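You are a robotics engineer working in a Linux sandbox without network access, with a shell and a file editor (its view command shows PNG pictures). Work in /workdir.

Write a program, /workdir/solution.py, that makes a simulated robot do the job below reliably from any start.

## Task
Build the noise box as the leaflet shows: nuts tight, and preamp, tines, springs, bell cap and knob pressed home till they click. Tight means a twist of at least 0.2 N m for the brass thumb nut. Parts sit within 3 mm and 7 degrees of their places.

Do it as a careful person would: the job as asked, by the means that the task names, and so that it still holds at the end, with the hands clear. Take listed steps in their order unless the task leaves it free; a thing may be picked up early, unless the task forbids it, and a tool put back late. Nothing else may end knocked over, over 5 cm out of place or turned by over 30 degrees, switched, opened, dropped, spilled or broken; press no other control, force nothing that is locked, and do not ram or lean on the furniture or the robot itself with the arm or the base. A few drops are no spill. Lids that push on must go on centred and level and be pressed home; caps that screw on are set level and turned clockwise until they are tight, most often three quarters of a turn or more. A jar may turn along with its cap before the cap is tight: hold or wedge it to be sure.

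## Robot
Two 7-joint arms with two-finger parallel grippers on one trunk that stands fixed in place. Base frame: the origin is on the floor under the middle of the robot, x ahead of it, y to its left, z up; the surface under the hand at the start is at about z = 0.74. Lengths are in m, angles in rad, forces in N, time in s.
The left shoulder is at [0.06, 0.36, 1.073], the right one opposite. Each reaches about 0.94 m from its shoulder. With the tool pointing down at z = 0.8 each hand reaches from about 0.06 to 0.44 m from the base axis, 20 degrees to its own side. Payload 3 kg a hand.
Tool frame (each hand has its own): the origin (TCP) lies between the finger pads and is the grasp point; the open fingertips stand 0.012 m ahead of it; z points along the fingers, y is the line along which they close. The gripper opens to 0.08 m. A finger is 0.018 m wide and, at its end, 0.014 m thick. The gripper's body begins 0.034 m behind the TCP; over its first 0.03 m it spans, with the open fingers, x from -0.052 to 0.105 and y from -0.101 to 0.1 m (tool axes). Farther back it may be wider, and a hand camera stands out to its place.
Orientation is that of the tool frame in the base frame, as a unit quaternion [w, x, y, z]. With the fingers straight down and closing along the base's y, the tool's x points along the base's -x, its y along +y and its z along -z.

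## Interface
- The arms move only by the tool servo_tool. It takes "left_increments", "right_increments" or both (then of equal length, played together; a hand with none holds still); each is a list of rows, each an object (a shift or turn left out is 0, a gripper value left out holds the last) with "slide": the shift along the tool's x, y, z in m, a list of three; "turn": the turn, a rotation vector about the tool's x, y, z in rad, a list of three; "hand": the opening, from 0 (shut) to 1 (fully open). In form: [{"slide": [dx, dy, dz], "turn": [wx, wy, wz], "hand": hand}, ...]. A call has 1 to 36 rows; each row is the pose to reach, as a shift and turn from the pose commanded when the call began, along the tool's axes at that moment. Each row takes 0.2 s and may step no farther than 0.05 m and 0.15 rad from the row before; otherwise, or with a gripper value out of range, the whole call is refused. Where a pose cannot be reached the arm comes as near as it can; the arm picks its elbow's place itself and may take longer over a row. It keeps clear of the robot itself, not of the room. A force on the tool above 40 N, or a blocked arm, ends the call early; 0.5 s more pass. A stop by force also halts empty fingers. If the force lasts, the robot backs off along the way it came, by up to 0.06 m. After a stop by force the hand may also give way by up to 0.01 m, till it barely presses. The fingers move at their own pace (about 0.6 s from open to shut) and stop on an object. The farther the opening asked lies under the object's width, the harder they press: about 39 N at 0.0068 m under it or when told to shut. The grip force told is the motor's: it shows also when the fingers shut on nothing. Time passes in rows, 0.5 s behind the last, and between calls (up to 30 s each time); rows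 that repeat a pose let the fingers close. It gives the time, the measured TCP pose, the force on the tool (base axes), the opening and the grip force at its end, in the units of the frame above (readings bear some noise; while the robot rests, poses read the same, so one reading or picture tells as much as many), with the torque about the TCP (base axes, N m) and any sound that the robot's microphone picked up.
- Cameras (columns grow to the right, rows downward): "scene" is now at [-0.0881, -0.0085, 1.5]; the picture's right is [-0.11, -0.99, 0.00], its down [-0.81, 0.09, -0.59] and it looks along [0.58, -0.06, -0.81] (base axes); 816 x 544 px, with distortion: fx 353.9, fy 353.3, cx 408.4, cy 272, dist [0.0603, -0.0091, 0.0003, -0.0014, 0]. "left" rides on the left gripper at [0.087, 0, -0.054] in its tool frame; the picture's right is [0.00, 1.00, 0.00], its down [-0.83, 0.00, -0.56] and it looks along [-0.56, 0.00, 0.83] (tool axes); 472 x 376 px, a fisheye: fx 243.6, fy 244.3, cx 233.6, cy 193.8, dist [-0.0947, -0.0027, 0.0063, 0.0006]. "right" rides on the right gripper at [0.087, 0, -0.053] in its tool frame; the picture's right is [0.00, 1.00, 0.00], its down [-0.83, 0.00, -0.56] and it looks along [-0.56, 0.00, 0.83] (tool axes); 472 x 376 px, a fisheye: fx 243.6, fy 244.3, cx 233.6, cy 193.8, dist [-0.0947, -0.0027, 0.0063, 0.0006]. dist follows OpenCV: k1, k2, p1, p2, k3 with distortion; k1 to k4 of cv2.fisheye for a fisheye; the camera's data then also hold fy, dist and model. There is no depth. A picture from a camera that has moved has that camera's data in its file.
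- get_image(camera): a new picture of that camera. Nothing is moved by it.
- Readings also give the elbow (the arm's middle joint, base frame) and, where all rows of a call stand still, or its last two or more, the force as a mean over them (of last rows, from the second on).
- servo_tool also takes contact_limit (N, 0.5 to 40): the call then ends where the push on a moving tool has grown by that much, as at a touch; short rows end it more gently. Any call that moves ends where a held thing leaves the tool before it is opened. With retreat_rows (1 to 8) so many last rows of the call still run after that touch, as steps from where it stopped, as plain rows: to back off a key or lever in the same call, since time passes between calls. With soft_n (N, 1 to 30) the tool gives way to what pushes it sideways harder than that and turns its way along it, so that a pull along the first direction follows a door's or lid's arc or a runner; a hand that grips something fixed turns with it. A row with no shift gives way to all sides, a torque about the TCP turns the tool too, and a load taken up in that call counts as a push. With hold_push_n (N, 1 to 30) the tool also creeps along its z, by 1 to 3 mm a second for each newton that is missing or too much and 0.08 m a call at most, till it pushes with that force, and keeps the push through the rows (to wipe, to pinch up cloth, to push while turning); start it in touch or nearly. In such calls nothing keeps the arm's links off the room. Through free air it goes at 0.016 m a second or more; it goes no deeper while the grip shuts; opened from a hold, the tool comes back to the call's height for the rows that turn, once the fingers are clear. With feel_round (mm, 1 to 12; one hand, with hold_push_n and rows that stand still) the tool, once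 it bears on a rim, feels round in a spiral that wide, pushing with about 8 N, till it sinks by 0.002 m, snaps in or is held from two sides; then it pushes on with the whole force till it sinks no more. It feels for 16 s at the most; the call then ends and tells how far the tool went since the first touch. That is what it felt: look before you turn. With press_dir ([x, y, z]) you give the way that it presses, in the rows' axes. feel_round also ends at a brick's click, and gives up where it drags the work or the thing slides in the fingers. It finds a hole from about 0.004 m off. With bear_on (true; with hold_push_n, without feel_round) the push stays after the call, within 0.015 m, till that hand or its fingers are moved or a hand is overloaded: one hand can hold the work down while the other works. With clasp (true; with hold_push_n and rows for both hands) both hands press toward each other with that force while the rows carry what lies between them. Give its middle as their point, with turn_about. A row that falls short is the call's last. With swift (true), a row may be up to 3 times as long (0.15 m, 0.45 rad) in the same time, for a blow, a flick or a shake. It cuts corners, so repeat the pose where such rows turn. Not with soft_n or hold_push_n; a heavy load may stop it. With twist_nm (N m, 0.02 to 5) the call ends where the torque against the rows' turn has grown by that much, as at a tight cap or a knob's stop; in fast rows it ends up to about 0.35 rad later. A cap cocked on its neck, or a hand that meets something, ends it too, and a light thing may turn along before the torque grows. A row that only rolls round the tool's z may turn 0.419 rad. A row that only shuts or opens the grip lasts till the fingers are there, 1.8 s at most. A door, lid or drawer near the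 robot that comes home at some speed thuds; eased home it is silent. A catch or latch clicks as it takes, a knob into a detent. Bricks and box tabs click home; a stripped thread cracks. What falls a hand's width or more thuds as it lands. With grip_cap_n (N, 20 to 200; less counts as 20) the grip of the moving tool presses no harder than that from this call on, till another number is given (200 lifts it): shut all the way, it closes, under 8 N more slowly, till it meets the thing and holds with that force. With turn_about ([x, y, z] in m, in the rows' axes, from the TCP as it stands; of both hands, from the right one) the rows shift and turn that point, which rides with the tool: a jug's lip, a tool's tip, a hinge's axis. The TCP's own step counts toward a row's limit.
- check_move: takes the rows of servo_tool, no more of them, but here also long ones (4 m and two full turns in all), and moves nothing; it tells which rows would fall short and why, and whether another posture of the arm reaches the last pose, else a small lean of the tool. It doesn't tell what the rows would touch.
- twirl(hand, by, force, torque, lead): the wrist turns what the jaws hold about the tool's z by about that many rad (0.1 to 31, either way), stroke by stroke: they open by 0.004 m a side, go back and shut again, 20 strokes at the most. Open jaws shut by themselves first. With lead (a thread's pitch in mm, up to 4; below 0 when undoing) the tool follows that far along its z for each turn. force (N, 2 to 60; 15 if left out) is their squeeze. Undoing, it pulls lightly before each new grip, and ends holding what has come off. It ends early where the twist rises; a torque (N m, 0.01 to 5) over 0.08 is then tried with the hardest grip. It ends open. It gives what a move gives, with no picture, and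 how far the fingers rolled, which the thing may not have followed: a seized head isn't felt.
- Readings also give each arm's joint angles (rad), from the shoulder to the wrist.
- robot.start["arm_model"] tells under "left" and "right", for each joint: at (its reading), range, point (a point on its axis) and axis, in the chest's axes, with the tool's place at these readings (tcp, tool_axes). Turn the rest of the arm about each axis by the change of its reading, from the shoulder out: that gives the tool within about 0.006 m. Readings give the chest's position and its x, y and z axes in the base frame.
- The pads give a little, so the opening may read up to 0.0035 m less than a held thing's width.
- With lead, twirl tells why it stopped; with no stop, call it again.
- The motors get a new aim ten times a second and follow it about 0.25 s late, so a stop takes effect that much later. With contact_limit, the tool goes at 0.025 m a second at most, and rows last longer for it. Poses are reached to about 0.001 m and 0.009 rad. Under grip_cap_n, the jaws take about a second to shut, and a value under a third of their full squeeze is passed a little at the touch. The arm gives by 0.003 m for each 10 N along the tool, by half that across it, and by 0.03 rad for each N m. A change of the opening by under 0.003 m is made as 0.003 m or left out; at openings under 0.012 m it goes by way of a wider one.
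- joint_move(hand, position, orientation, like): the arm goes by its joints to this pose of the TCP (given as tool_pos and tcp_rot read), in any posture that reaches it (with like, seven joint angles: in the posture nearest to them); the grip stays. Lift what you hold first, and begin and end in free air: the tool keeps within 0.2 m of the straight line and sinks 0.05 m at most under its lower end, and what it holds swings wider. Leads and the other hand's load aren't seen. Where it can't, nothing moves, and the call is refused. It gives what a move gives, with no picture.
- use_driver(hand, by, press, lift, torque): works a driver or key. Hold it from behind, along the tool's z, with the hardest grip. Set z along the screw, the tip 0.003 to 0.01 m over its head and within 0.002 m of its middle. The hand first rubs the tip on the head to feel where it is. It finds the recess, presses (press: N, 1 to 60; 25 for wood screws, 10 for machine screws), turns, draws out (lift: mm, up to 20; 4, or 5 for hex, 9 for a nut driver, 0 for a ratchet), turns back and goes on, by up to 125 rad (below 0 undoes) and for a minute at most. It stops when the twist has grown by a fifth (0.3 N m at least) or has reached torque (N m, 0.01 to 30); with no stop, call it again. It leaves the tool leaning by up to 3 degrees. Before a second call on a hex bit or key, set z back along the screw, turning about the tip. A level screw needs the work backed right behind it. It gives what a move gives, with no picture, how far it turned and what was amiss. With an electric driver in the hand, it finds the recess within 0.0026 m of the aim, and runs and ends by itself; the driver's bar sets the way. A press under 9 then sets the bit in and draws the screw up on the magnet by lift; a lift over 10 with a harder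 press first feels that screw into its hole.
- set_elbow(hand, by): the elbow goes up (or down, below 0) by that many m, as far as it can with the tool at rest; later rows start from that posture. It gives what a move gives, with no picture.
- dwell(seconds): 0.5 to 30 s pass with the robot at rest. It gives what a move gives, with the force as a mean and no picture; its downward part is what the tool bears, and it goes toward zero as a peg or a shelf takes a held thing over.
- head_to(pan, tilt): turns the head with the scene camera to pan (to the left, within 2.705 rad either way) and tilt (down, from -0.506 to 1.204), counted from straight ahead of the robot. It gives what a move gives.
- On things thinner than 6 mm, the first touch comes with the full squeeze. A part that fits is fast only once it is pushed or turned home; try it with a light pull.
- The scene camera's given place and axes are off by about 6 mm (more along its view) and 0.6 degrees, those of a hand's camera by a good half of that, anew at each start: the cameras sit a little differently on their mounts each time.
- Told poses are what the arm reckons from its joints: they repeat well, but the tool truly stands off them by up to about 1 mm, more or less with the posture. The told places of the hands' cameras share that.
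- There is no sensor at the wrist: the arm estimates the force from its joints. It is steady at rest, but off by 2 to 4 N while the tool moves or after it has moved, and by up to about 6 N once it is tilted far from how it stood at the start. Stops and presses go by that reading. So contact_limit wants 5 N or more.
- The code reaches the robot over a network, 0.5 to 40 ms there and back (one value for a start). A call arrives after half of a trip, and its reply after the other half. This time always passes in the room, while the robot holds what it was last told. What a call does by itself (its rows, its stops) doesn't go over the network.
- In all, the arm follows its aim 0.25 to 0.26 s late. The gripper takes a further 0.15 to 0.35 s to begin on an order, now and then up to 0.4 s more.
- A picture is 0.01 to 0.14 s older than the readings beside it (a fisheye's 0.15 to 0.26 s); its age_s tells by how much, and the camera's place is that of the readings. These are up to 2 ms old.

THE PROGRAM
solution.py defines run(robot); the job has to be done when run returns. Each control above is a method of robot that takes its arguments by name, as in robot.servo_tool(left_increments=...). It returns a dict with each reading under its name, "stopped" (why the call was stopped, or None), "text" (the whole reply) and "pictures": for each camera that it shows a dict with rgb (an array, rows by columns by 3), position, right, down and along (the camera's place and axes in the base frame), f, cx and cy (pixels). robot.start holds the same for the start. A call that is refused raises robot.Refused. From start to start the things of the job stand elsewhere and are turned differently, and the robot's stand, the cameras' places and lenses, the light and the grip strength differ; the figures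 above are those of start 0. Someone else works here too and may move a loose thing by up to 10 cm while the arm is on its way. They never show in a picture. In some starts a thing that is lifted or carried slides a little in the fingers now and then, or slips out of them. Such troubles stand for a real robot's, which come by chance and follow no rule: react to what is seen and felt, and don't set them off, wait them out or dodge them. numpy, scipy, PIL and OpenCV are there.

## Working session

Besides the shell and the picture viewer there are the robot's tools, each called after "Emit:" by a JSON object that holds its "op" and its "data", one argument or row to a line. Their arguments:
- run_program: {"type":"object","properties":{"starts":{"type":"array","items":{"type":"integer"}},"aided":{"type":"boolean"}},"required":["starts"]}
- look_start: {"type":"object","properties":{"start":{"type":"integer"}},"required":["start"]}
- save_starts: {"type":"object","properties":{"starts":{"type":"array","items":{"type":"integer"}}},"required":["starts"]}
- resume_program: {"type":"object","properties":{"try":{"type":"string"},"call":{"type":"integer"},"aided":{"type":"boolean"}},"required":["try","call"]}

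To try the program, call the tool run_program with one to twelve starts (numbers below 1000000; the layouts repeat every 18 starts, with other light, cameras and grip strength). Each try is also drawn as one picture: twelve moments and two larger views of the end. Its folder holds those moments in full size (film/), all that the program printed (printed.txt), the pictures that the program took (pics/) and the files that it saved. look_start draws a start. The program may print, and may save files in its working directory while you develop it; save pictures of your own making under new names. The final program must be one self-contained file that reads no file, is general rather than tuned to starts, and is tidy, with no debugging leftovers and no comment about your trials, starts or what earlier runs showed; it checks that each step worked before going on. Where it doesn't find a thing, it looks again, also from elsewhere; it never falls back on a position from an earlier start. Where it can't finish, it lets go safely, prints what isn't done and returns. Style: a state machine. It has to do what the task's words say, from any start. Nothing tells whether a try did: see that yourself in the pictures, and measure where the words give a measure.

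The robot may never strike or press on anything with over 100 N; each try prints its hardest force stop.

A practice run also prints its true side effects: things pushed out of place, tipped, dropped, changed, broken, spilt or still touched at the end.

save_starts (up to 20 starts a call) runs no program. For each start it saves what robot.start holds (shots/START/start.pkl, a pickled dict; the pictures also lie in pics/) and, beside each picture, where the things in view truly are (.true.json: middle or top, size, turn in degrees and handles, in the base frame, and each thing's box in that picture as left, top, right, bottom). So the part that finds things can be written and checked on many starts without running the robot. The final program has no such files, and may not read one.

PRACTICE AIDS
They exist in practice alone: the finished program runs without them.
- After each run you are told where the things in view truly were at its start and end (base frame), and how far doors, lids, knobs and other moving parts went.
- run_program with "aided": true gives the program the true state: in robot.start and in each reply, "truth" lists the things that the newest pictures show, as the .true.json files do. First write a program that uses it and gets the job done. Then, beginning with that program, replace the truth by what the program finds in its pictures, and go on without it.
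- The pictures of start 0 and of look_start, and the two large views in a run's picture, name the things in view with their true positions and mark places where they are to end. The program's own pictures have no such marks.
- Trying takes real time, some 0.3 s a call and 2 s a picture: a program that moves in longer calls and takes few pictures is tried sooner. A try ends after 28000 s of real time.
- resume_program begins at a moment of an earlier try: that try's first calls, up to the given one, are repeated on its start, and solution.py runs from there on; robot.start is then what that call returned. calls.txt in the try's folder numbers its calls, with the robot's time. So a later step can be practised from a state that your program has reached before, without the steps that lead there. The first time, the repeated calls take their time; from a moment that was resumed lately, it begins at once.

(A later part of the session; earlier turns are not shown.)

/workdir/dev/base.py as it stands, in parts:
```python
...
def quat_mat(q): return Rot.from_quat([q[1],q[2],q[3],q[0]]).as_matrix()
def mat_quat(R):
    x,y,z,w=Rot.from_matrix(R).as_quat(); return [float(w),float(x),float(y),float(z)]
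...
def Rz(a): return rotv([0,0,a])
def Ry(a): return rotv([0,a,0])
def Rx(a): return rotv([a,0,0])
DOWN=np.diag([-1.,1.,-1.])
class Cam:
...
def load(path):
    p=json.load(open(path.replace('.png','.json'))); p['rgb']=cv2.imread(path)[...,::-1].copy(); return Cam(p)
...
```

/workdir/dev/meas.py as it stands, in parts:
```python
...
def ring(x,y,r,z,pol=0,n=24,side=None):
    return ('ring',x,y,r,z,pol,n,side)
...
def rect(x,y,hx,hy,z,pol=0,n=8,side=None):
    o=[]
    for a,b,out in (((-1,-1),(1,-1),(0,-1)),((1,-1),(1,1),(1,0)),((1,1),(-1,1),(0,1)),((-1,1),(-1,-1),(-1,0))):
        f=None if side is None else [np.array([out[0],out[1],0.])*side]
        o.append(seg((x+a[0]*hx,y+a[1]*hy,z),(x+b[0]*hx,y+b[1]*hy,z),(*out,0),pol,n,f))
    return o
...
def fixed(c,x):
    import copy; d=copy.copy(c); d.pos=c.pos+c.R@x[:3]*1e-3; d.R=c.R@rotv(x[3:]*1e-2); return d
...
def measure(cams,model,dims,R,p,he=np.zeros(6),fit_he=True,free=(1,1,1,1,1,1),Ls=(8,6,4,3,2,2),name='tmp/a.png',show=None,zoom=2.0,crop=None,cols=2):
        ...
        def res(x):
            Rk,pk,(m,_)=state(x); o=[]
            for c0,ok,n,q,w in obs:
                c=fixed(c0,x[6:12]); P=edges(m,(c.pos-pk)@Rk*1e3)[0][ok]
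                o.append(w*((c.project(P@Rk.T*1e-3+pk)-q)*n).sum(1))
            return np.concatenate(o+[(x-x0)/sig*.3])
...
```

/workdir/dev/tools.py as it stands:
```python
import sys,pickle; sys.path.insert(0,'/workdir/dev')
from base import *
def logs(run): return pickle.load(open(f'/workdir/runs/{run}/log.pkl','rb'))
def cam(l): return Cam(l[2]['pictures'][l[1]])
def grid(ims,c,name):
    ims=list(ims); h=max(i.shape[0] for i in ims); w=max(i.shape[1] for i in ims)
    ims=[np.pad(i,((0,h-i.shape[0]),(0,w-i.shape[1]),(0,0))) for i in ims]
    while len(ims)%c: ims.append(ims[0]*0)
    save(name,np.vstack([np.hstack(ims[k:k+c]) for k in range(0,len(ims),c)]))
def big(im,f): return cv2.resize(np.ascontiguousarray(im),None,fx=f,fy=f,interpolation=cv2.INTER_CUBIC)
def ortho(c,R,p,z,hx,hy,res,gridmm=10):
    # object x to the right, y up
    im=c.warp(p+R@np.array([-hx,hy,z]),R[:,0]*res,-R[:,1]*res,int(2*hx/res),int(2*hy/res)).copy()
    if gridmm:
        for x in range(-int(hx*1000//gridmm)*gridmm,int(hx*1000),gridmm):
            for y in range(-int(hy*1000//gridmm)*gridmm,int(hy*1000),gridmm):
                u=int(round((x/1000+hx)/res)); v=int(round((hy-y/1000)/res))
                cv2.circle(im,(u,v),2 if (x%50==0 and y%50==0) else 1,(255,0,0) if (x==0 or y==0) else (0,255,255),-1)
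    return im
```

View /workdir/tmp/a.png

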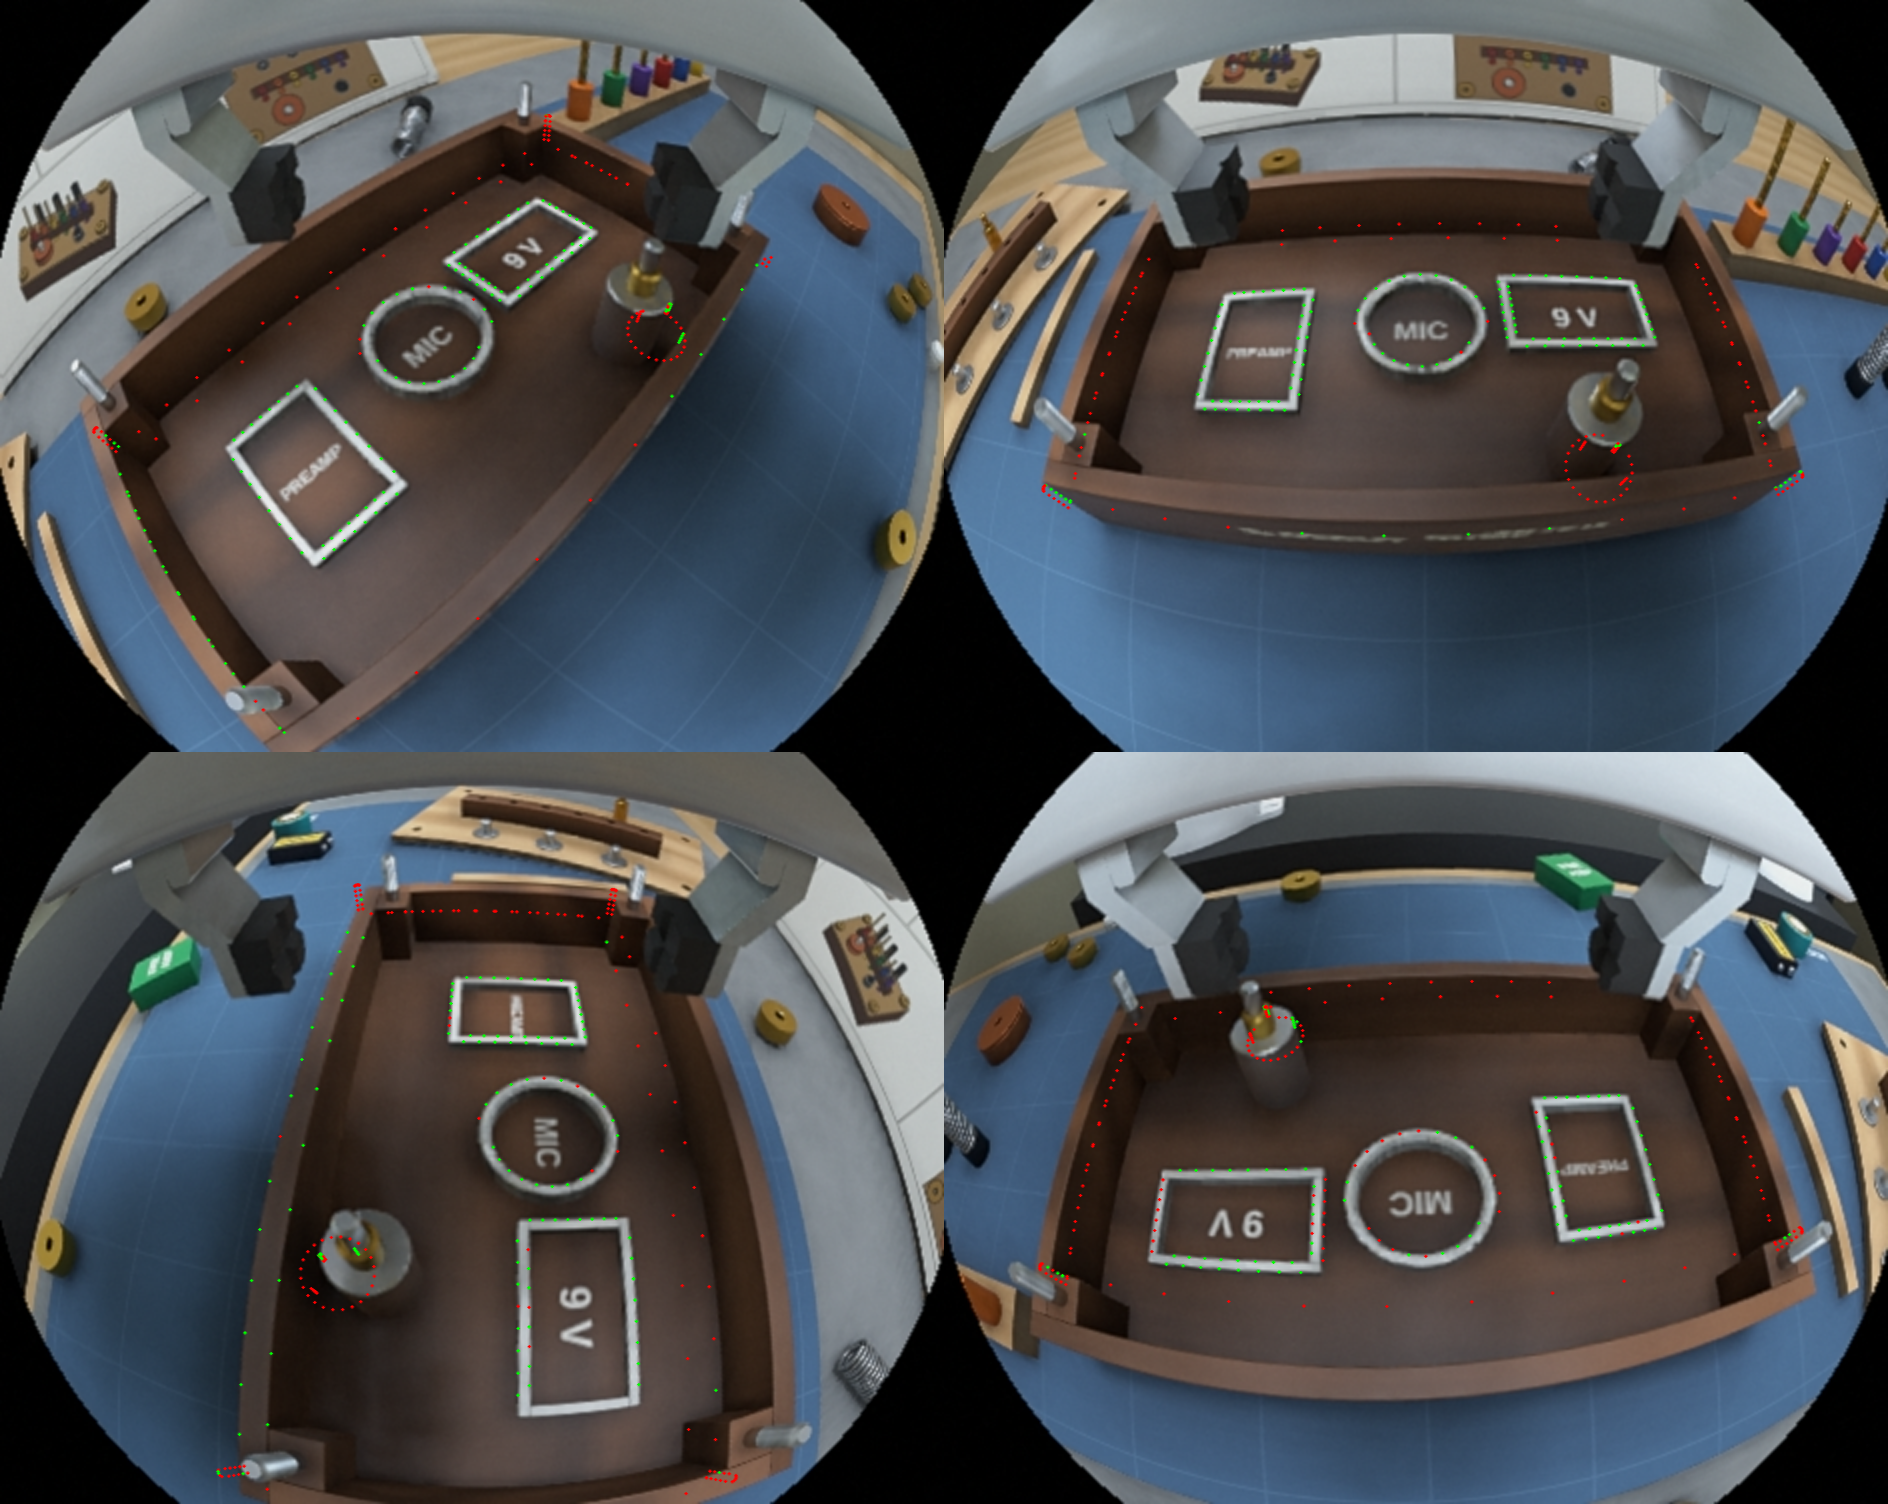

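```bash
cd /workdir && cat > dev/kin.py <<'E'
class Kinematics:
    """Forward and inverse kinematics of one arm, for many poses at once."""

    def __init__(self, start, side):
        model = start["arm_model"][side]
        chest, axes = np.array(start["chest position"]), np.array(start["chest axes"]).T
        self.at = np.array(model["at"])
        self.low, self.high = np.array(model["range"]).T
        self.points = np.array(model["point"]) @ axes.T + chest
        self.axes = unit(np.array(model["axis"]) @ axes.T)
        self.tcp = axes @ model["tcp"] + chest
        self.tool = nearest_rotation(axes @ np.array(model["tool_axes"]).T)
        self.shoulder = self.points[1]
        self.rest = np.array([0.0, 0.2, 0.0, 2.0, 0.0, 0.9, (self.low[6] + self.high[6]) / 2])

    def forward(self, q):
        """Tool place and axes, with every joint's point and axis."""
        R, t = np.tile(np.eye(3), (len(q), 1, 1)), np.zeros((len(q), 3))
        points, axes = [], []
        for point, axis, angle in zip(self.points, self.axes, (q - self.at).T):
            points.append(R @ point + t)
            axes.append(R @ axis)
            R = R @ rotation(angle[:, None] * axis)
            t = points[-1] - R @ point
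        return R @ self.tcp + t, R @ self.tool, np.stack(points, 1), np.stack(axes, 1)

    def strain(self, q):
        """How awkward postures are, and the gradient of that."""
        weight = np.array([0.0, 0.0, 0.25, 0.0, 0.1, 0.0, 0.03])
        low = self.low + [0.4, 0.3, 0.4, 1.0, 0.4, 0.3, 0.7]
        high = self.high - [0.4, 0.3, 0.4, 0.25, 0.4, 0.3, 0.7]
        over = np.maximum(q - high, 0) - np.maximum(low - q, 0)
        steep = np.array([6.0, 8.0, 6.0, 14.0, 6.0, 8.0, 4.0])
        off = q - self.rest
        return (weight * off ** 2 + steep * over ** 2).sum(1), 2 * (weight * off + steep * over)

    def solve(self, p, R, q, relax=True, steps=36):
        """Postures near the seeds q for the poses, and whether each reaches its pose."""
        q = q.copy()
        low, high = self.low + [0.1, 0.1, 0.1, 0.6, 0.1, 0.1, 0.12], self.high - 0.06
        for step in range(steps + 1):
            tcp, tool, points, axes = self.forward(q)
            error = np.hstack([p - tcp, 0.3 * rotation_vector(R @ tool.transpose(0, 2, 1))])
            if step == steps:
                break
            J = np.concatenate([np.cross(axes, tcp[:, None] - points), 0.3 * axes], 2)
            inverse = J @ np.linalg.inv(J.transpose(0, 2, 1) @ J + 2e-4 * np.eye(6))
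            pull = np.zeros_like(q)
            if relax and step < steps - 6:
                pull = np.clip(-0.12 * self.strain(q)[1], -0.2, 0.2)
            error -= np.einsum("njk,nj->nk", J, pull)
            move = pull + np.einsum("njk,nk->nj", inverse, error)
            move /= np.maximum(1, np.abs(move).max(1) / 0.5)[:, None]
            q = np.clip(q + move, low, high)
        return q, np.linalg.norm(error, axis=1) < 0.001

    def seeds(self, p, R, swivel):
        """Rough postures for the poses, with the elbow swung aside by swivel."""
        q = np.tile(self.rest, (len(p), 1))
        bearing = np.arctan2(p[:, 1] - self.shoulder[1], p[:, 0] - self.shoulder[0])
        q[:, 0] = bearing * np.sign(self.axes[0, 2]) - swivel
        q[:, 1] += 0.5 * abs(swivel)
        q[:, 2] = swivel
        _, tool, _, axes = self.forward(q)
        across = np.cross(axes[:, 6], tool[:, :, 1])
        roll = np.arctan2((R[:, :, 1] * across).sum(1), (R[:, :, 1] * tool[:, :, 1]).sum(1))
        q[:, 6] = np.clip(q[:, 6] + roll, self.low[6], self.high[6])
        return q
E
cat > dev/mv.py <<'E'
def unit(v):
    v=np.asarray(v,float); return v/np.maximum(np.linalg.norm(v,axis=-1,keepdims=True),1e-12)
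def nearest_rotation(M):
    u,_,vt=np.linalg.svd(M); return u@vt
def rotation(v): return Rot.from_rotvec(v).as_matrix()
def rotation_vector(R): return Rot.from_matrix(R).as_rotvec()
class Arm:
    def __init__(s,robot,side):
        s.robot=robot; s.side=side; s.take(robot.start); s.kin=Kinematics(START,side) if 'arm_model' not in robot.start else Kinematics(robot.start,side)
    def take(s,r):
        s.r=r; s.p=np.array(r[s.side+'_tool_pos']); s.R=quat_mat(r[s.side+'_tcp_rot'])
        s.f=np.array(r[s.side+'_contact_force']); s.w=r[s.side+'_opening']; s.q=np.array(r[s.side+'_joint angles'])
    def say(s,tag):
        r=s.r; keys=[k for k in r if not k.startswith(('left_','right_','chest','head')) and k not in('text','clock','truth','pictures','stopped') and 'joints allow' not in k]
        print(tag,'t',r['clock'],'p',s.p.round(4),'f',s.f,'tq',r[s.side+'_torque'],'w',s.w,'g',r[s.side+'_gripper_force'],'|',r['stopped'] or '',{k:r[k] for k in keys} or '')
    def go(s,p,R=None,hand=None,step=0.045,hold=0,**kw):
        p=np.array(p,float); R=s.R if R is None else R
        while True:
            dp=s.R.T@(p-s.p); dw=Rot.from_matrix(s.R.T@R).as_rotvec()
            n=max(1,math.ceil(max(np.linalg.norm(dp)/step,np.linalg.norm(dw)/0.14)))
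            m=min(n,36-hold)
            rows=[{'slide':list(dp*(i+1)/n),'turn':list(dw*(i+1)/n)} for i in range(m)]
            rows+=[dict(rows[-1]) for _ in range(hold)]
            if hand is not None:
                for r in rows: r['hand']=hand
            r=s.robot.servo_tool(**{s.side+'_increments':rows},**kw)
            s.take(r)
            if r['stopped']: return r
            if m==n:
                e=np.linalg.norm(p-s.p)
                if e>0.003 and not kw: s.say('short %.4f'%e)
                return r
    def still(s,n,hand=None,**kw):
        r=s.robot.servo_tool(**{s.side+'_increments':[{'slide':[0,0,0]} if hand is None else {'hand':hand}]*n},**kw); s.take(r); return r
    def grip(s,w,**kw): return s.still(1,hand=w/0.08,**kw)
    def jm(s,p,R):
        sw=[0,.7,-.7,1.4,-1.4]; P=np.array([p],float)
        q0=np.vstack([s.kin.seeds(P,R[None],k) for k in sw]+[s.q])
        q,ok=s.kin.solve(np.tile(P,(6,1)),np.tile(R,(6,1,1)),q0)
        c=s.kin.strain(q)[0]+1e3*~ok; i=np.argmin(c); t=s.r['clock']; dq=abs(q[i]-s.q).max()
        if not ok[i]: print('no ik',p)
        try: r=s.robot.joint_move(hand=s.side,position=list(map(float,p)),orientation=mat_quat(R),like=list(map(float,q[i])))
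        except s.robot.Refused as e: print('refused',p,e); return False
        s.take(r); print('jm',s.side,'dt %.1f dq %.1f'%(r['clock']-t,dq),'err',((s.p-p)*1e3).round(1),(rotation_vector(s.R@R.T)*1e3).round(0),'qerr %.2f'%abs(s.q-q[i]).max(),'c %.2f'%c[i],r['stopped'] or ''); return True
    def up(s,z): return s.go([s.p[0],s.p[1],z])
    def shot(s,tag=''):
        r=s.robot.get_image(camera=s.side); r['state']=s.r
        LOG.append((tag,s.side,r)); return Cam(r['pictures'][s.side])
LOG=[]
def dump(): pickle.dump(LOG,open('log.pkl','wb'))
EYE=np.array([0.087,0,-0.054]); AIM=np.array([-0.56,0,0.83])
def view(target,yaw,pitch,d,roll=0):
    R=Rz(yaw)@Rx(roll)@Ry(-pitch)@DOWN
    return np.array(target)-R@(EYE+AIM*d),R
E
cat > dev/x3.py <<'E'
def run(robot):
  try:
    L=Arm(robot,'left'); Rr=Arm(robot,'right')
    case=[0.465,-0.14,0.77]; board=[0.526,0.152,0.77]
    for a in [(0,-0.55,0.2),(-1.5,-0.5,0.2),(-1.5,0.15,0.22),(-3,-0.4,0.2),(-2,0,0.22,0.45)]:
        L.jm(*view(board,*a)); L.shot('board')
    for a in [(-1.5,-0.5,0.2),(0,-0.5,0.2),(0,0.1,0.2),(-3,-0.3,0.2)]:
        L.jm(*view(case,*a)); L.shot('case')
    L.up(1.0); L.jm([0.4,0.35,1.0],DOWN)
    for a in [(0,-0.55,0.24),(1.5,-0.5,0.22),(1.5,0.15,0.22),(3,-0.4,0.2),(0,0.1,0.2),(1,0,0.22,-0.45)]:
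        Rr.jm(*view(case,*a)); Rr.shot('case')
    Rr.up(1.0)
    for tag,t,vs in [('nut',[0.285,-0.204,0.756],[(2.6,0,0.14),(1.3,-0.3,0.14)]),('cap',[0.275,-0.375,0.756],[(2.6,-0.1,0.15),(-2.5,-0.1,0.15)]),('bell',[0.376,-0.413,0.756],[(-2,0,0.16)]),('knob',[0.46,-0.505,0.756],[(0,-0.2,0.2)])]:
        for a in vs:
            p,R=view(t,*a); Rr.up(1.0)
            if Rr.jm([p[0],p[1],1.0],R): Rr.go(p,R); Rr.shot(tag)
    # undersides, seen by the left camera
    R=Rz(-np.pi/2)@Ry(-1.35)@DOWN
    L.jm(np.array([0.40,0.02,0.93])-R@EYE,R)
    def show(tag,p,z,yaw,w,drop):
        R=Rz(yaw)@DOWN; Rr.up(1.02); Rr.jm([p[0],p[1],1.02],R); Rr.go([p[0],p[1],z+0.03],R,hand=w/0.08); Rr.shot(tag+' pre')
        Rr.go([p[0],p[1],z],R,contact_limit=8); Rr.say(tag+' down'); Rr.grip(0); Rr.say('shut'); Rr.go([p[0],p[1],z+0.03],R,step=0.01); Rr.say('lift'); Rr.up(1.02); Rr.shot(tag+' held')
        Rr.jm([0.40,-0.13,0.99+drop],DOWN); L.shot(tag+' under'); Rr.go([0.40,-0.13,0.93+drop],DOWN); L.shot(tag+' side'); Rr.up(1.02)
        Rr.jm([p[0],p[1],1.02],R); Rr.go([p[0],p[1],z+0.03],R); Rr.go([p[0],p[1],z],R,contact_limit=8); Rr.say('back'); Rr.grip(w); Rr.up(1.02)
    show('tine',(0.547,-0.43),0.862,0,0.03,0.11)
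    show('spring',(0.465,-0.383),0.80,0,0.035,0.05)
    show('bell',(0.376,-0.413),0.764,0,0.07,0.015)
    show('preamp',(0.28,-0.034),0.764,np.radians(26),0.06,0.015)
    show('nut',(0.285,-0.204),0.763,0.6,0.05,0.015)
  finally: dump()
E
cat dev/base.py dev/kin.py dev/mv.py dev/x3.py > solution.py; python3 - <<'E'
import pickle,time,runpy,numpy as np
g=runpy.run_path('/workdir/solution.py'); globals().update(g)
st=pickle.load(open('/workdir/shots/0/start.pkl','rb'))
L=pickle.load(open('/workdir/runs/005_start0/log.pkl','rb'))
for side in ('left','right'):
    k=Kinematics(st,side)
    S=[l[2]['state'] for l in L]; q=np.array([s[side+'_joint angles'] for s in S]); p,R,_,_=k.forward(q)
    print(abs(p-np.array([s[side+'_tool_pos'] for s in S])).max(0))
k=Kinematics(st,'right')
for P in ([0.25,-0.325,0.755],[0.289,-0.411,0.76],[0.83,-0.19,0.755],[0.6,-0.2,0.8]):
  out=[]
  for yaw in np.arange(-3,3.2,1):
    R=Rz(yaw)@DOWN; q0=np.vstack([k.seeds(np.array([P]),R[None],s) for s in [0,.7,-.7,1.4,-1.4]])
    t=time.time(); q,ok=k.solve(np.tile(P,(5,1)),np.tile(R,(5,1,1)),q0); c=k.strain(q)[0]+100*~ok; out.append((c.argmin().item(),c.min().round(2).item()))
  print(P,out,q[c.argmin()].round(2),round(time.time()-t,2))
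E
```

```text
[0.00086506 0.00077059 0.00065886]
[0.00109001 0.00120729 0.00094659]
[0.25, -0.325, 0.755] [(1, 100.76), (1, 101.3), (0, 100.62), (0, 100.53), (0, 100.51), (0, 100.54), (0, 100.63)] [ 0.1  -0.04  0.07  2.98 -0.02 -0.17 -2.81] 0.02
[0.289, -0.411, 0.76] [(4, 100.83), (3, 100.77), (0, 100.58), (0, 100.51), (0, 100.51), (0, 100.56), (1, 100.71)] [ 0.11  0.23 -0.47  2.98 -0.5  -0.22 -2.86] 0.02
[0.83, -0.19, 0.755] [(4, 1.43), (3, 103.4), (0, 1.36), (0, 1.28), (0, 1.25), (0, 1.28), (0, 1.36)] [ 0.2   1.29  0.03  0.81 -0.03  1.05 -2.77] 0.02
[0.6, -0.2, 0.8] [(0, 0.14), (4, 0.76), (0, 0.12), (0, 0.03), (0, 0.0), (0, 0.02), (0, 0.11)] [ 0.23  0.51  0.06  2.16 -0.06  0.48 -2.67] 0.02
```

Emit:
{"op": "run_program", "data": {
  "starts": [0],
  "aided": true
}}

```text
start 0: the program ran to its end; ended at 180 s after 149 calls; force stops 3, the hardest at 55 N; side effects: none; picture: runs/006_start0/film.png
truly, at the start (base frame, m): teal microphone puck middle [0.29, 0.179, 0.761], turned 25.0 degrees; block battery middle [0.318, 0.125, 0.757], turned -5.0 degrees; soundboard middle [0.526, 0.152, 0.776], turned 161.0 degrees; copper bell middle [0.376, -0.413, 0.758], turned 14.0 degrees; green preamp block middle [0.28, -0.034, 0.758], turned 116.0 degrees; brass thumb nut middle [0.285, -0.204, 0.756], turned -92.0 degrees; brass thumb nut middle [0.622, -0.058, 0.747], turned 118.0 degrees; brass thumb nut middle [0.289, -0.411, 0.756], turned 64.0 degrees; brass thumb nut middle [0.312, -0.364, 0.756], turned -102.0 degrees; coil spring middle [0.633, -0.252, 0.75], turned 131.0 degrees; coil spring middle [0.465, -0.383, 0.778], turned -89.0 degrees; coil spring middle [0.465, -0.441, 0.778], turned -89.0 degrees; red tine middle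 [0.547, -0.43, 0.809], turned -95.0 degrees; orange tine middle [0.547, -0.31, 0.804], turned -92.0 degrees; yellow tine middle [0.547, -0.51, 0.799], turned -89.0 degrees; green tine middle [0.547, -0.35, 0.794], turned -94.0 degrees
truly, at the end (base frame, m): teal microphone puck middle [0.29, 0.179, 0.761], turned 25.0 degrees; block battery middle [0.318, 0.125, 0.757], turned -5.0 degrees; soundboard middle [0.526, 0.152, 0.776], turned 161.0 degrees; copper bell middle [0.403, -0.347, 0.758], turned 9.0 degrees; green preamp block middle [0.28, -0.034, 0.758], turned 116.0 degrees; brass thumb nut middle [0.285, -0.203, 0.756], turned -92.0 degrees; brass thumb nut middle [0.622, -0.058, 0.747], turned 118.0 degrees; brass thumb nut middle [0.289, -0.411, 0.756], turned 64.0 degrees; brass thumb nut middle [0.312, -0.364, 0.756], turned -102.0 degrees; coil spring middle [0.633, -0.252, 0.75], turned 131.0 degrees; coil spring middle [0.465, -0.383, 0.778], turned -89.0 degrees; coil spring middle [0.465, -0.441, 0.778], turned -89.0 degrees; red tine middle [0.547, -0.43, 0.809], turned -95.0 degrees; orange tine middle [0.547, -0.31, 0.804], turned -92.0 degrees; yellow tine middle [0.547, -0.51, 0.799], turned -89.0 degrees; green tine middle [0.547, -0.35, 0.794], turned -94.0 degrees
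lies on the row's line, as far along as the tool got"}
shut t 143.8 p [ 0.2833 -0.0296  0.9677] f [ 0.1 -0.3 -1.5] tq [0.06, -0.07, 0.12] w 0.0 g 29.0 |  {'stops so far': '1, the hardest at 44 N'}
lift t 145.4 p [ 0.2859 -0.0253  0.9444] f [ 2.  -0.4 -1.6] tq [0.07, 0.2, -0.03] w 0.0039 g 4.9 | stopped in row 6 (right hand): the force on the tool passed its limit at 47 N (the readings are from after the stop) (hand on the other arm); the commanded pose is now the measured one {'stops so far': '2, the hardest at 47 N', 'stopped in row 6 (right hand)': 'the force on the tool passed its limit at 47 N (the readings are from after the stop) (hand on the other arm); the commanded pose is now the measured one'}
jm right dt 1.4 dq 0.4 err [ 0.2 -0.9  0.4] [4. 0. 2.] qerr 0.02 c 0.06 
jm right dt 1.5 dq 0.4 err [-0.7 -0.4  0.1] [-6. -1.  0.] qerr 0.02 c 0.05 
back t 153.6 p [ 0.2836 -0.0277  0.9315] f [-0.2 -1.6 -0.9] tq [0.07, 0.07, 0.05] w 0.0 g 0.0 | stopped in row 1 (right hand): the force on the tool changed by as much as was asked (hand on the other arm); the commanded pose now lies on the row's line, as far along as the tool got {'stops so far': '3, the hardest at 55 N', 'stopped in row 1 (right hand)': "the force on the tool changed by as much as was asked (hand on the other arm); the commanded pose now lies on the row's line, as far along as the tool got"}
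jm right dt 2.1 dq 0.9 err [0.1 0.  0.4] [0. 0. 1.] qerr 0.00 c 0.37 
nut down t 162.1 p [ 0.2844 -0.2034  0.7635] f [0.3 0.9 0.6] tq [0.06, -0.01, 0.21] w 0.0496 g 0.0 |  {'stops so far': '3, the hardest at 55 N'}
shut t 163.4 p [ 0.2843 -0.2034  0.7638] f [ 1.   1.3 -0.6] tq [0.07, 0.19, 0.07] w 0.024 g 38.7 |  {'stops so far': '3, the hardest at 55 N'}
lift t 164.6 p [ 0.2855 -0.2044  0.793 ] f [-1.5 -1.2 -3.2] tq [0.19, -0.17, 0.0] w 0.024 g 39.2 |  {'stops so far': '3, the hardest at 55 N'}
jm right dt 2.4 dq 1.2 err [ 0.2  0.3 -0.6] [0. 4. 0.] qerr 0.02 c 0.06 
jm right dt 2.0 dq 0.9 err [-0.1  0.3  0.3] [-1.  4. -3.] qerr 0.00 c 0.37 
back t 176.8 p [ 0.2842 -0.2037  0.7637] f [-1.  -0.8 -0.6] tq [0.23, -0.22, 0.2] w 0.024 g 39.1 | stopped in row 1 (right hand): the force on the tool changed by as much as was asked; the commanded pose now lies on the row's line, as far along as the tool got {'stops so far': '3, the hardest at 55 N', 'stopped in row 1 (right hand)': "the force on the tool changed by as much as was asked; the commanded pose now lies on the row's line, as far along as the tool got"}
```

```bash
cd /workdir; cut -c1-190 runs/006*/printed.txt | head -48
```

```text
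jm left dt 1.6 dq 0.6 err [-0.2  0.3  0.2] [-5. -1. -3.] qerr 0.03 c 0.04 
jm left dt 1.9 dq 0.9 err [-0.4 -0.3  0. ] [ 2. -1. -3.] qerr 0.02 c 0.02 
jm left dt 1.9 dq 0.8 err [-0.1  0.3  0.3] [-6. -0.  4.] qerr 0.03 c 0.02 
jm left dt 2.5 dq 1.3 err [-0.2  0.4 -0.3] [ 1.  3. -5.] qerr 0.04 c 0.12 
jm left dt 1.5 dq 0.6 err [0.6 0.3 0.3] [-1. -4.  1.] qerr 0.05 c 0.04 
jm left dt 3.4 dq 1.7 err [-0.1  0.4  0.4] [ 3. -3. -0.] qerr 0.02 c 0.01 
jm left dt 2.2 dq 1.1 err [ 0.  -0.4  0.2] [-1. -5.  2.] qerr 0.01 c 0.07 
jm left dt 1.9 dq 0.7 err [ 0.6  0.2 -0.1] [ 0. -4.  0.] qerr 0.01 c 0.10 
jm left dt 4.4 dq 2.7 err [ 0.3  0.2 -0.2] [0. 2. 2.] qerr 0.07 c 0.05 
jm left dt 3.3 dq 1.8 err [-0.5 -0.1  0. ] [-4.  2.  2.] qerr 0.02 c 0.03 
jm right dt 28.0 dq 0.9 err [-0.2  0.6 -0.5] [-3.  1.  3.] qerr 0.00 c 0.04 
jm right dt 1.9 dq 0.9 err [ 0.3 -0.3  0.8] [5. 3. 3.] qerr 0.03 c 0.02 
jm right dt 1.9 dq 0.8 err [ 0.1 -0.  -0. ] [-1. -2. -2.] qerr 0.04 c 0.02 
jm right dt 2.7 dq 1.4 err [ 0.3 -0.1 -0.1] [ 4.  2. -0.] qerr 0.01 c 0.14 
jm right dt 3.7 dq 2.2 err [ 0.2 -0.1 -0. ] [-4. -4.  2.] qerr 0.07 c 0.07 
jm right dt 1.9 dq 0.8 err [ 0.4 -0.7 -0.2] [-4.  3.  2.] qerr 0.09 c 0.14 
jm right dt 3.1 dq 1.7 err [-0.1  0.1  0. ] [-4.  1. -1.] qerr 0.02 c 0.60 
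jm right dt 3.6 dq 2.1 err [-0.   0.3 -0.1] [4. 4. 3.] qerr 0.01 c 0.01 
no ik [np.float64(0.2664111740622321), np.float64(-0.36983299140542136), 1.0]
refused [np.float64(0.2664111740622321), np.float64(-0.36983299140542136), 1.0] it found no way there; nothing moved
no ik [np.float64(0.2669699225389133), np.float64(-0.38099864691198543), 1.0]
refused [np.float64(0.2669699225389133), np.float64(-0.38099864691198543), 1.0] it found no way there; nothing moved
jm right dt 3.3 dq 1.9 err [ 0.  -0.2  0.2] [1. 3. 2.] qerr 0.03 c 0.33 
jm right dt 3.1 dq 1.7 err [ 0.1 -0.4 -0.3] [ 2. -2.  4.] qerr 0.02 c 0.01 
jm left dt 47.7 dq 1.9 err [-0.2  0.3  0.2] [ 2.  0. -2.] qerr 0.17 c 0.50 
jm right dt 1.2 dq 0.2 err [0.1 0.3 0.1] [-2. -2.  0.] qerr 0.10 c 0.01 
tine down t 78.8 p [ 0.5464 -0.4299  0.8613] f [ 0.7  1.2 -1.4] tq [0.06, 0.04, 0.04] w 0.0299 g 0.2 |  
shut t 80.0 p [ 0.5465 -0.4299  0.8613] f [ 0.9  1.3 -1.5] tq [0.05, 0.06, 0.05] w 0.0039 g 39.1 |  
lift t 81.3 p [ 0.5476 -0.4302  0.8925] f [-0.8 -1.  -1.6] tq [0.21, -0.04, 0.19] w 0.0039 g 39.0 |  
jm right dt 1.9 dq 0.7 err [-0.7 -0.3  0.5] [-2.  2.  4.] qerr 0.01 c 0.06 
jm right dt 2.0 dq 0.7 err [ 0.  -0.7 -0.2] [2. 0. 0.] qerr 0.01 c 0.01 
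back t 91.2 p [ 0.5466 -0.4295  0.8619] f [ 1.4  0.4 -1.3] tq [-0.07, 0.0, 0.07] w 0.0039 g 39.8 |  
jm right dt 1.2 dq 0.3 err [ 0.   0.5 -0.4] [2. 0. 0.] qerr 0.00 c 0.02 
spring down t 98.9 p [ 0.4648 -0.3835  0.8005] f [-0.9 -0.3 -1.2] tq [-0.03, -0.3, 0.0] w 0.0348 g 0.1 |  
shut t 100.0 p [ 0.4648 -0.3834  0.8005] f [-0.3 -0.5 -1.7] tq [0.15, -0.19, -0.12] w 0.0168 g 39.2 |  
lift t 101.1 p [ 0.464  -0.3832  0.8298] f [-0.6 -1.2 -2.7] tq [0.34, 0.0, 0.17] w 0.0168 g 39.0 |  
jm right dt 1.8 dq 0.7 err [-0.2  0.3 -0.2] [ 2. -4.  0.] qerr 0.02 c 0.06 
jm right dt 1.9 dq 0.6 err [-0.2 -0.5 -0.3] [0. 2. 0.] qerr 0.01 c 0.02 
back t 111.9 p [ 0.4643 -0.3833  0.8005] f [-0.4 -0.9 -1.3] tq [0.25, 0.0, 0.12] w 0.0168 g 39.2 | stopped in row 1 (right hand): the force on the tool changed by as much as was asked; the c
jm right dt 1.4 dq 0.3 err [-0.6 -0.5  0.2] [ 0. -2.  0.] qerr 0.01 c 0.04 
bell down t 120.0 p [ 0.3761 -0.4122  0.7788] f [-1.5  0.4  0.4] tq [0.17, -0.09, 0.14] w 0.0699 g 0.0 | stopped in row 1 (right hand): the force on the tool changed by as much as was asked;
shut t 121.3 p [ 0.376  -0.4124  0.7785] f [ 0.4  0.2 -1.9] tq [0.18, 0.03, 0.12] w 0.0 g 28.8 |  
lift t 122.2 p [ 0.3757 -0.4131  0.7943] f [ 0.2 -1.6 -1.3] tq [0.23, 0.03, 0.01] w 0.0 g 28.8 |  
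jm right dt 1.9 dq 0.8 err [-0.2  0.2 -0.3] [-6.  0. -2.] qerr 0.02 c 0.06 
jm right dt 2.1 dq 0.8 err [ 0.3 -0.4  0.2] [2. 0. 2.] qerr 0.01 c 0.04 
back t 133.4 p [ 0.3772 -0.4136  0.7629] f [-0.8  0.  -2.5] tq [0.05, -0.26, 0.05] w 0.0 g 28.8 |  
jm right dt 2.7 dq 1.1 err [ 0.3 -0.4 -0.2] [ 6.  1. -2.] qerr 0.02 c 0.05 
preamp down t 142.3 p [ 0.2832 -0.0286  0.9672] f [-0.4 -1.2 -0.8] tq [0.17, -0.22, -0.04] w 0.0604 g 0.0 | stopped in row 1 (right hand): the force on the tool changed by as much as was ask
```

```bash
cd /workdir; python3 - <<'E'
import sys; sys.path.insert(0,'/workdir/dev')
from tools import *
L=logs('006_start0'); print([(i,l[0]) for i,l in enumerate(L)])
for i,l in enumerate(L):
    b=[t['centre'] for t in l[2]['truth'] if t['name']=='copper bell']
    if b and i>16: print(i,l[0],b,end=';')
d={}
for i,l in enumerate(L): d.setdefault(l[0],i)
def c(tag,k=0,x=236,y=190,w=95,h=130,f=2.4): return big(cam(L[d[tag]+k]).rgb[::-1,::-1][max(0,y-h):y+h,x-w:x+w],f)
grid([c('tine held'),c('tine under'),c('tine side'),c('spring held'),c('spring under'),c('spring side'),c('nut held'),c('nut under'),c('nut side'),c('nut',1),c('knob'),c('bell pre')],4,'tmp/a.png')
E
```

```text
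[(0, 'board'), (1, 'board'), (2, 'board'), (3, 'board'), (4, 'board'), (5, 'case'), (6, 'case'), (7, 'case'), (8, 'case'), (9, 'case'), (10, 'case'), (11, 'case'), (12, 'case'), (13, 'case'), (14, 'case'), (15, 'nut'), (16, 'nut'), (17, 'bell'), (18, 'knob'), (19, 'tine pre'), (20, 'tine held'), (21, 'tine under'), (22, 'tine side'), (23, 'spring pre'), (24, 'spring held'), (25, 'spring under'), (26, 'spring side'), (27, 'bell pre'), (28, 'bell held'), (29, 'bell under'), (30, 'bell side'), (31, 'preamp pre'), (32, 'preamp held'), (33, 'preamp under'), (34, 'preamp side'), (35, 'nut pre'), (36, 'nut held'), (37, 'nut under'), (38, 'nut side')]
17 bell [[0.379, -0.406, 0.758]];18 knob [[0.399, -0.353, 0.758]];19 tine pre [[0.399, -0.353, 0.758]];20 tine held [[0.399, -0.353, 0.758]];21 tine under [[0.399, -0.353, 0.758]];22 tine side [[0.399, -0.353, 0.758]];23 spring pre [[0.399, -0.353, 0.758]];24 spring held [[0.399, -0.353, 0.758]];25 spring under [[0.399, -0.353, 0.758]];26 spring side [[0.399, -0.353, 0.758]];27 bell pre [[0.399, -0.353, 0.758]];28 bell held [[0.398, -0.359, 0.758]];29 bell under [[0.398, -0.359, 0.758]];30 bell side [[0.398, -0.359, 0.758]];31 preamp pre [[0.403, -0.347, 0.758]];32 preamp held [[0.403, -0.347, 0.758]];33 preamp under [[0.403, -0.347, 0.758]];34 preamp side [[0.403, -0.347, 0.758]];35 nut pre [[0.403, -0.347, 0.758]];36 nut held [[0.403, -0.347, 0.758]];37 nut under [[0.403, -0.347, 0.758]];38 nut side [[0.403, -0.347, 0.758]];
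```

View /workdir/tmp/a.png

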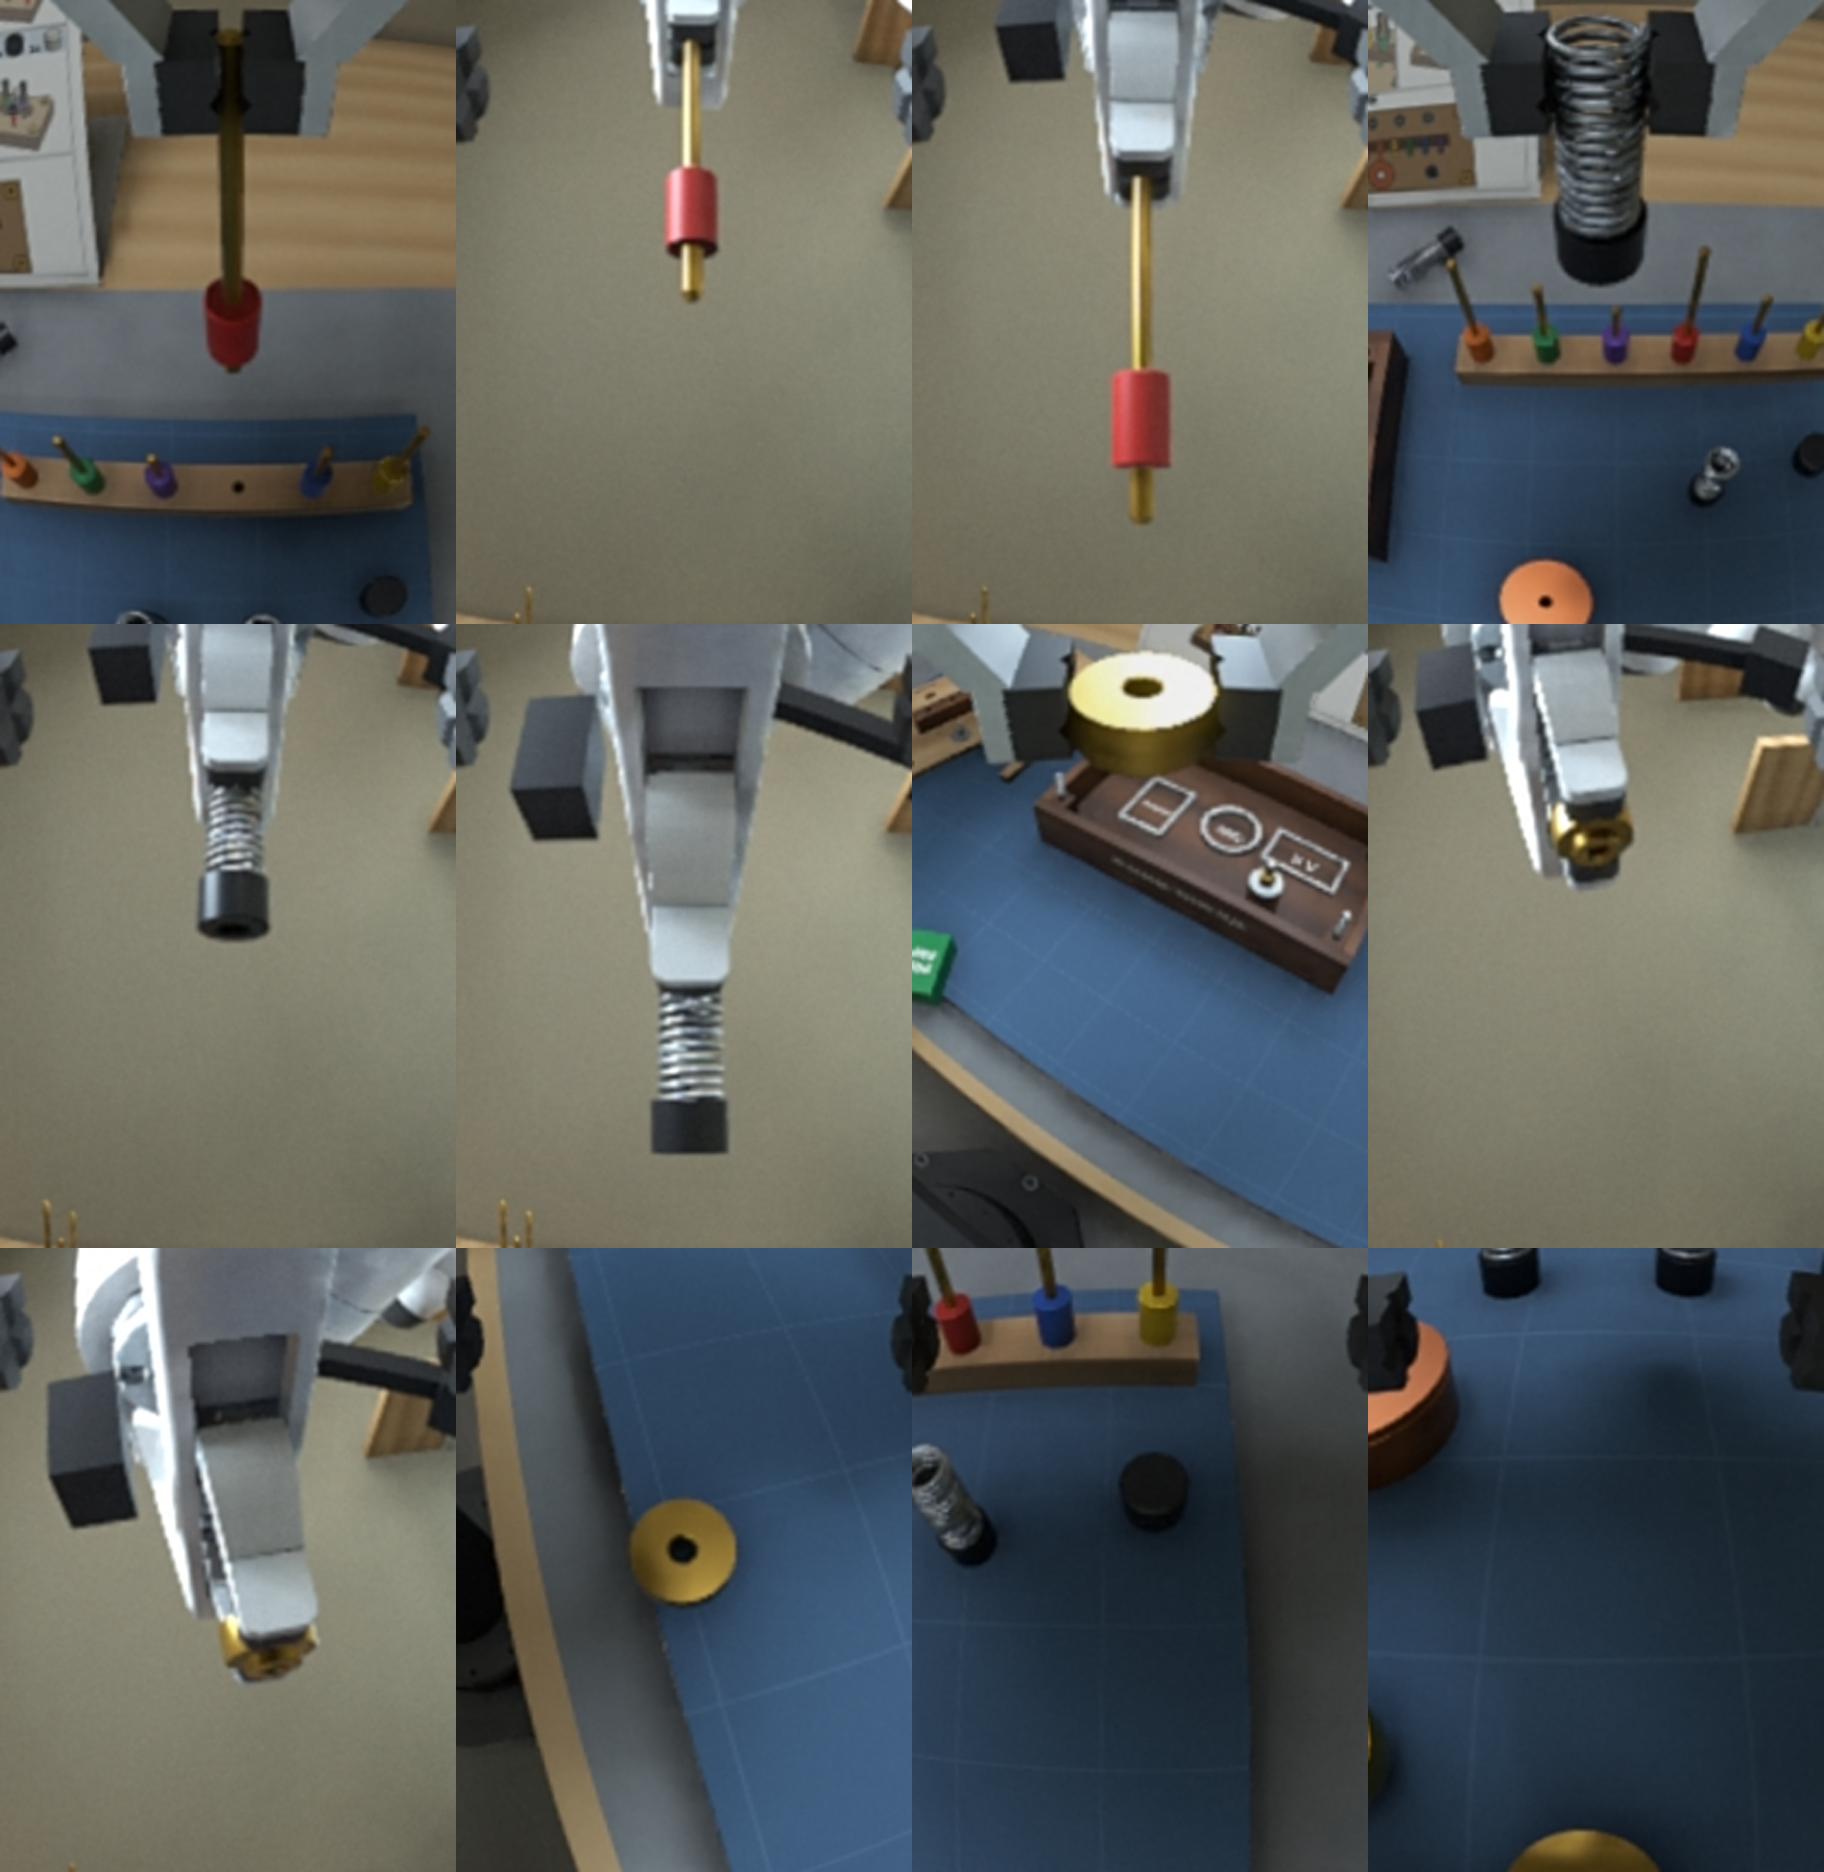

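```bash
cd /workdir; sed -i 's|r=least_squares(res,x,loss=.soft_l1.,f_scale=max(.25,L/8),max_nfev=6,x_scale=np.minimum(sig,1)); x=r.x|r=gn(res,x,max(.25,L/8)); x=r.x|' dev/meas.py; cat >> dev/meas.py <<'E'
def gn(res,x,sc):
    f=res(x); J=np.stack([(res(x+1e-3*e)-f)*1e3 for e in np.eye(len(x))],1); d=np.zeros(len(x))
    for k in range(8):
        r=f+J@d; w=1/(1+(r/sc)**2) if k else np.ones(len(r))/(1+(r/sc/3)**2); w[-len(x):]=1
        d=-np.linalg.solve(J.T@(J*w[:,None]),J.T@(w*f))
    return type('r',(),dict(x=x+d,fun=f+J@d))
E
cat > tmp/m1.py <<'E'
import sys; sys.path.insert(0,'/workdir/dev')
from meas import *
L=logs('005_start0'); M=logs('006_start0'); cams=[cam(L[i]) for i in range(13,19)]+[cam(L[32])]+[cam(M[i]) for i in range(9,15)]
R=Rz(-np.pi/2+0.018); p=np.array([0.465,-0.1415,0.749])
def m0(d):
    return rect(d.px,d.py,d.phx,d.phy,d.fz,1,side=-1)+rect(d.bx,d.by,d.bhx,d.bhy,d.fz,1,side=-1)+[ring(d.mx,d.my,d.mr,d.fz,1,side=-1)]+\
      rect(d.px,d.py,d.phx,d.phy,d.fz,1,side=1)+rect(d.bx,d.by,d.bhx,d.bhy,d.fz,1,side=1),[(0,-64,118,4,0,38),(0,64,118,4,0,38),(50,-35,11,0,36),(50,-35,4,0,58)]
dims=dict(px=-60,py=14,phx=19.6,phy=26.7,fz=10,bx=60,by=30,bhx=30.5,bhy=17.5,mx=0,my=24,mr=23.2)
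he,R,p,dims=measure(cams,m0,dims,R,p,free=(0,0,0,1,1,1),Ls=(8,6,5,3,2,2))
pickle.dump((he,R,p,dims),open('tmp/m1.pkl','wb'))
cs=[fixed(c,he) for c in cams]
grid([ortho(cs[i],R,p,z,0.135,0.085,0.0003) for z in (0.040,0.058) for i in (7,10)],2,'tmp/a.png')
E
time python3 tmp/m1.py
```

```text
n 983 med 0.297 he [-0.75  2.84  3.3  -0.07  0.42  0.18]
pos [ 0.465  -0.1415  0.749 ] rot [-8.961e+01 -6.000e-02  4.600e-01]
{'px': -58.3, 'py': 14.5, 'phx': 18.5, 'phy': 25.5, 'fz': 14.4, 'bx': 57.4, 'by': 28.7, 'bhx': 29.1, 'bhy': 16.5, 'mx': -0.7, 'my': 22.9, 'mr': 22.6}
real	0m5.494s
user	0m4.950s
sys	0m0.515s
```

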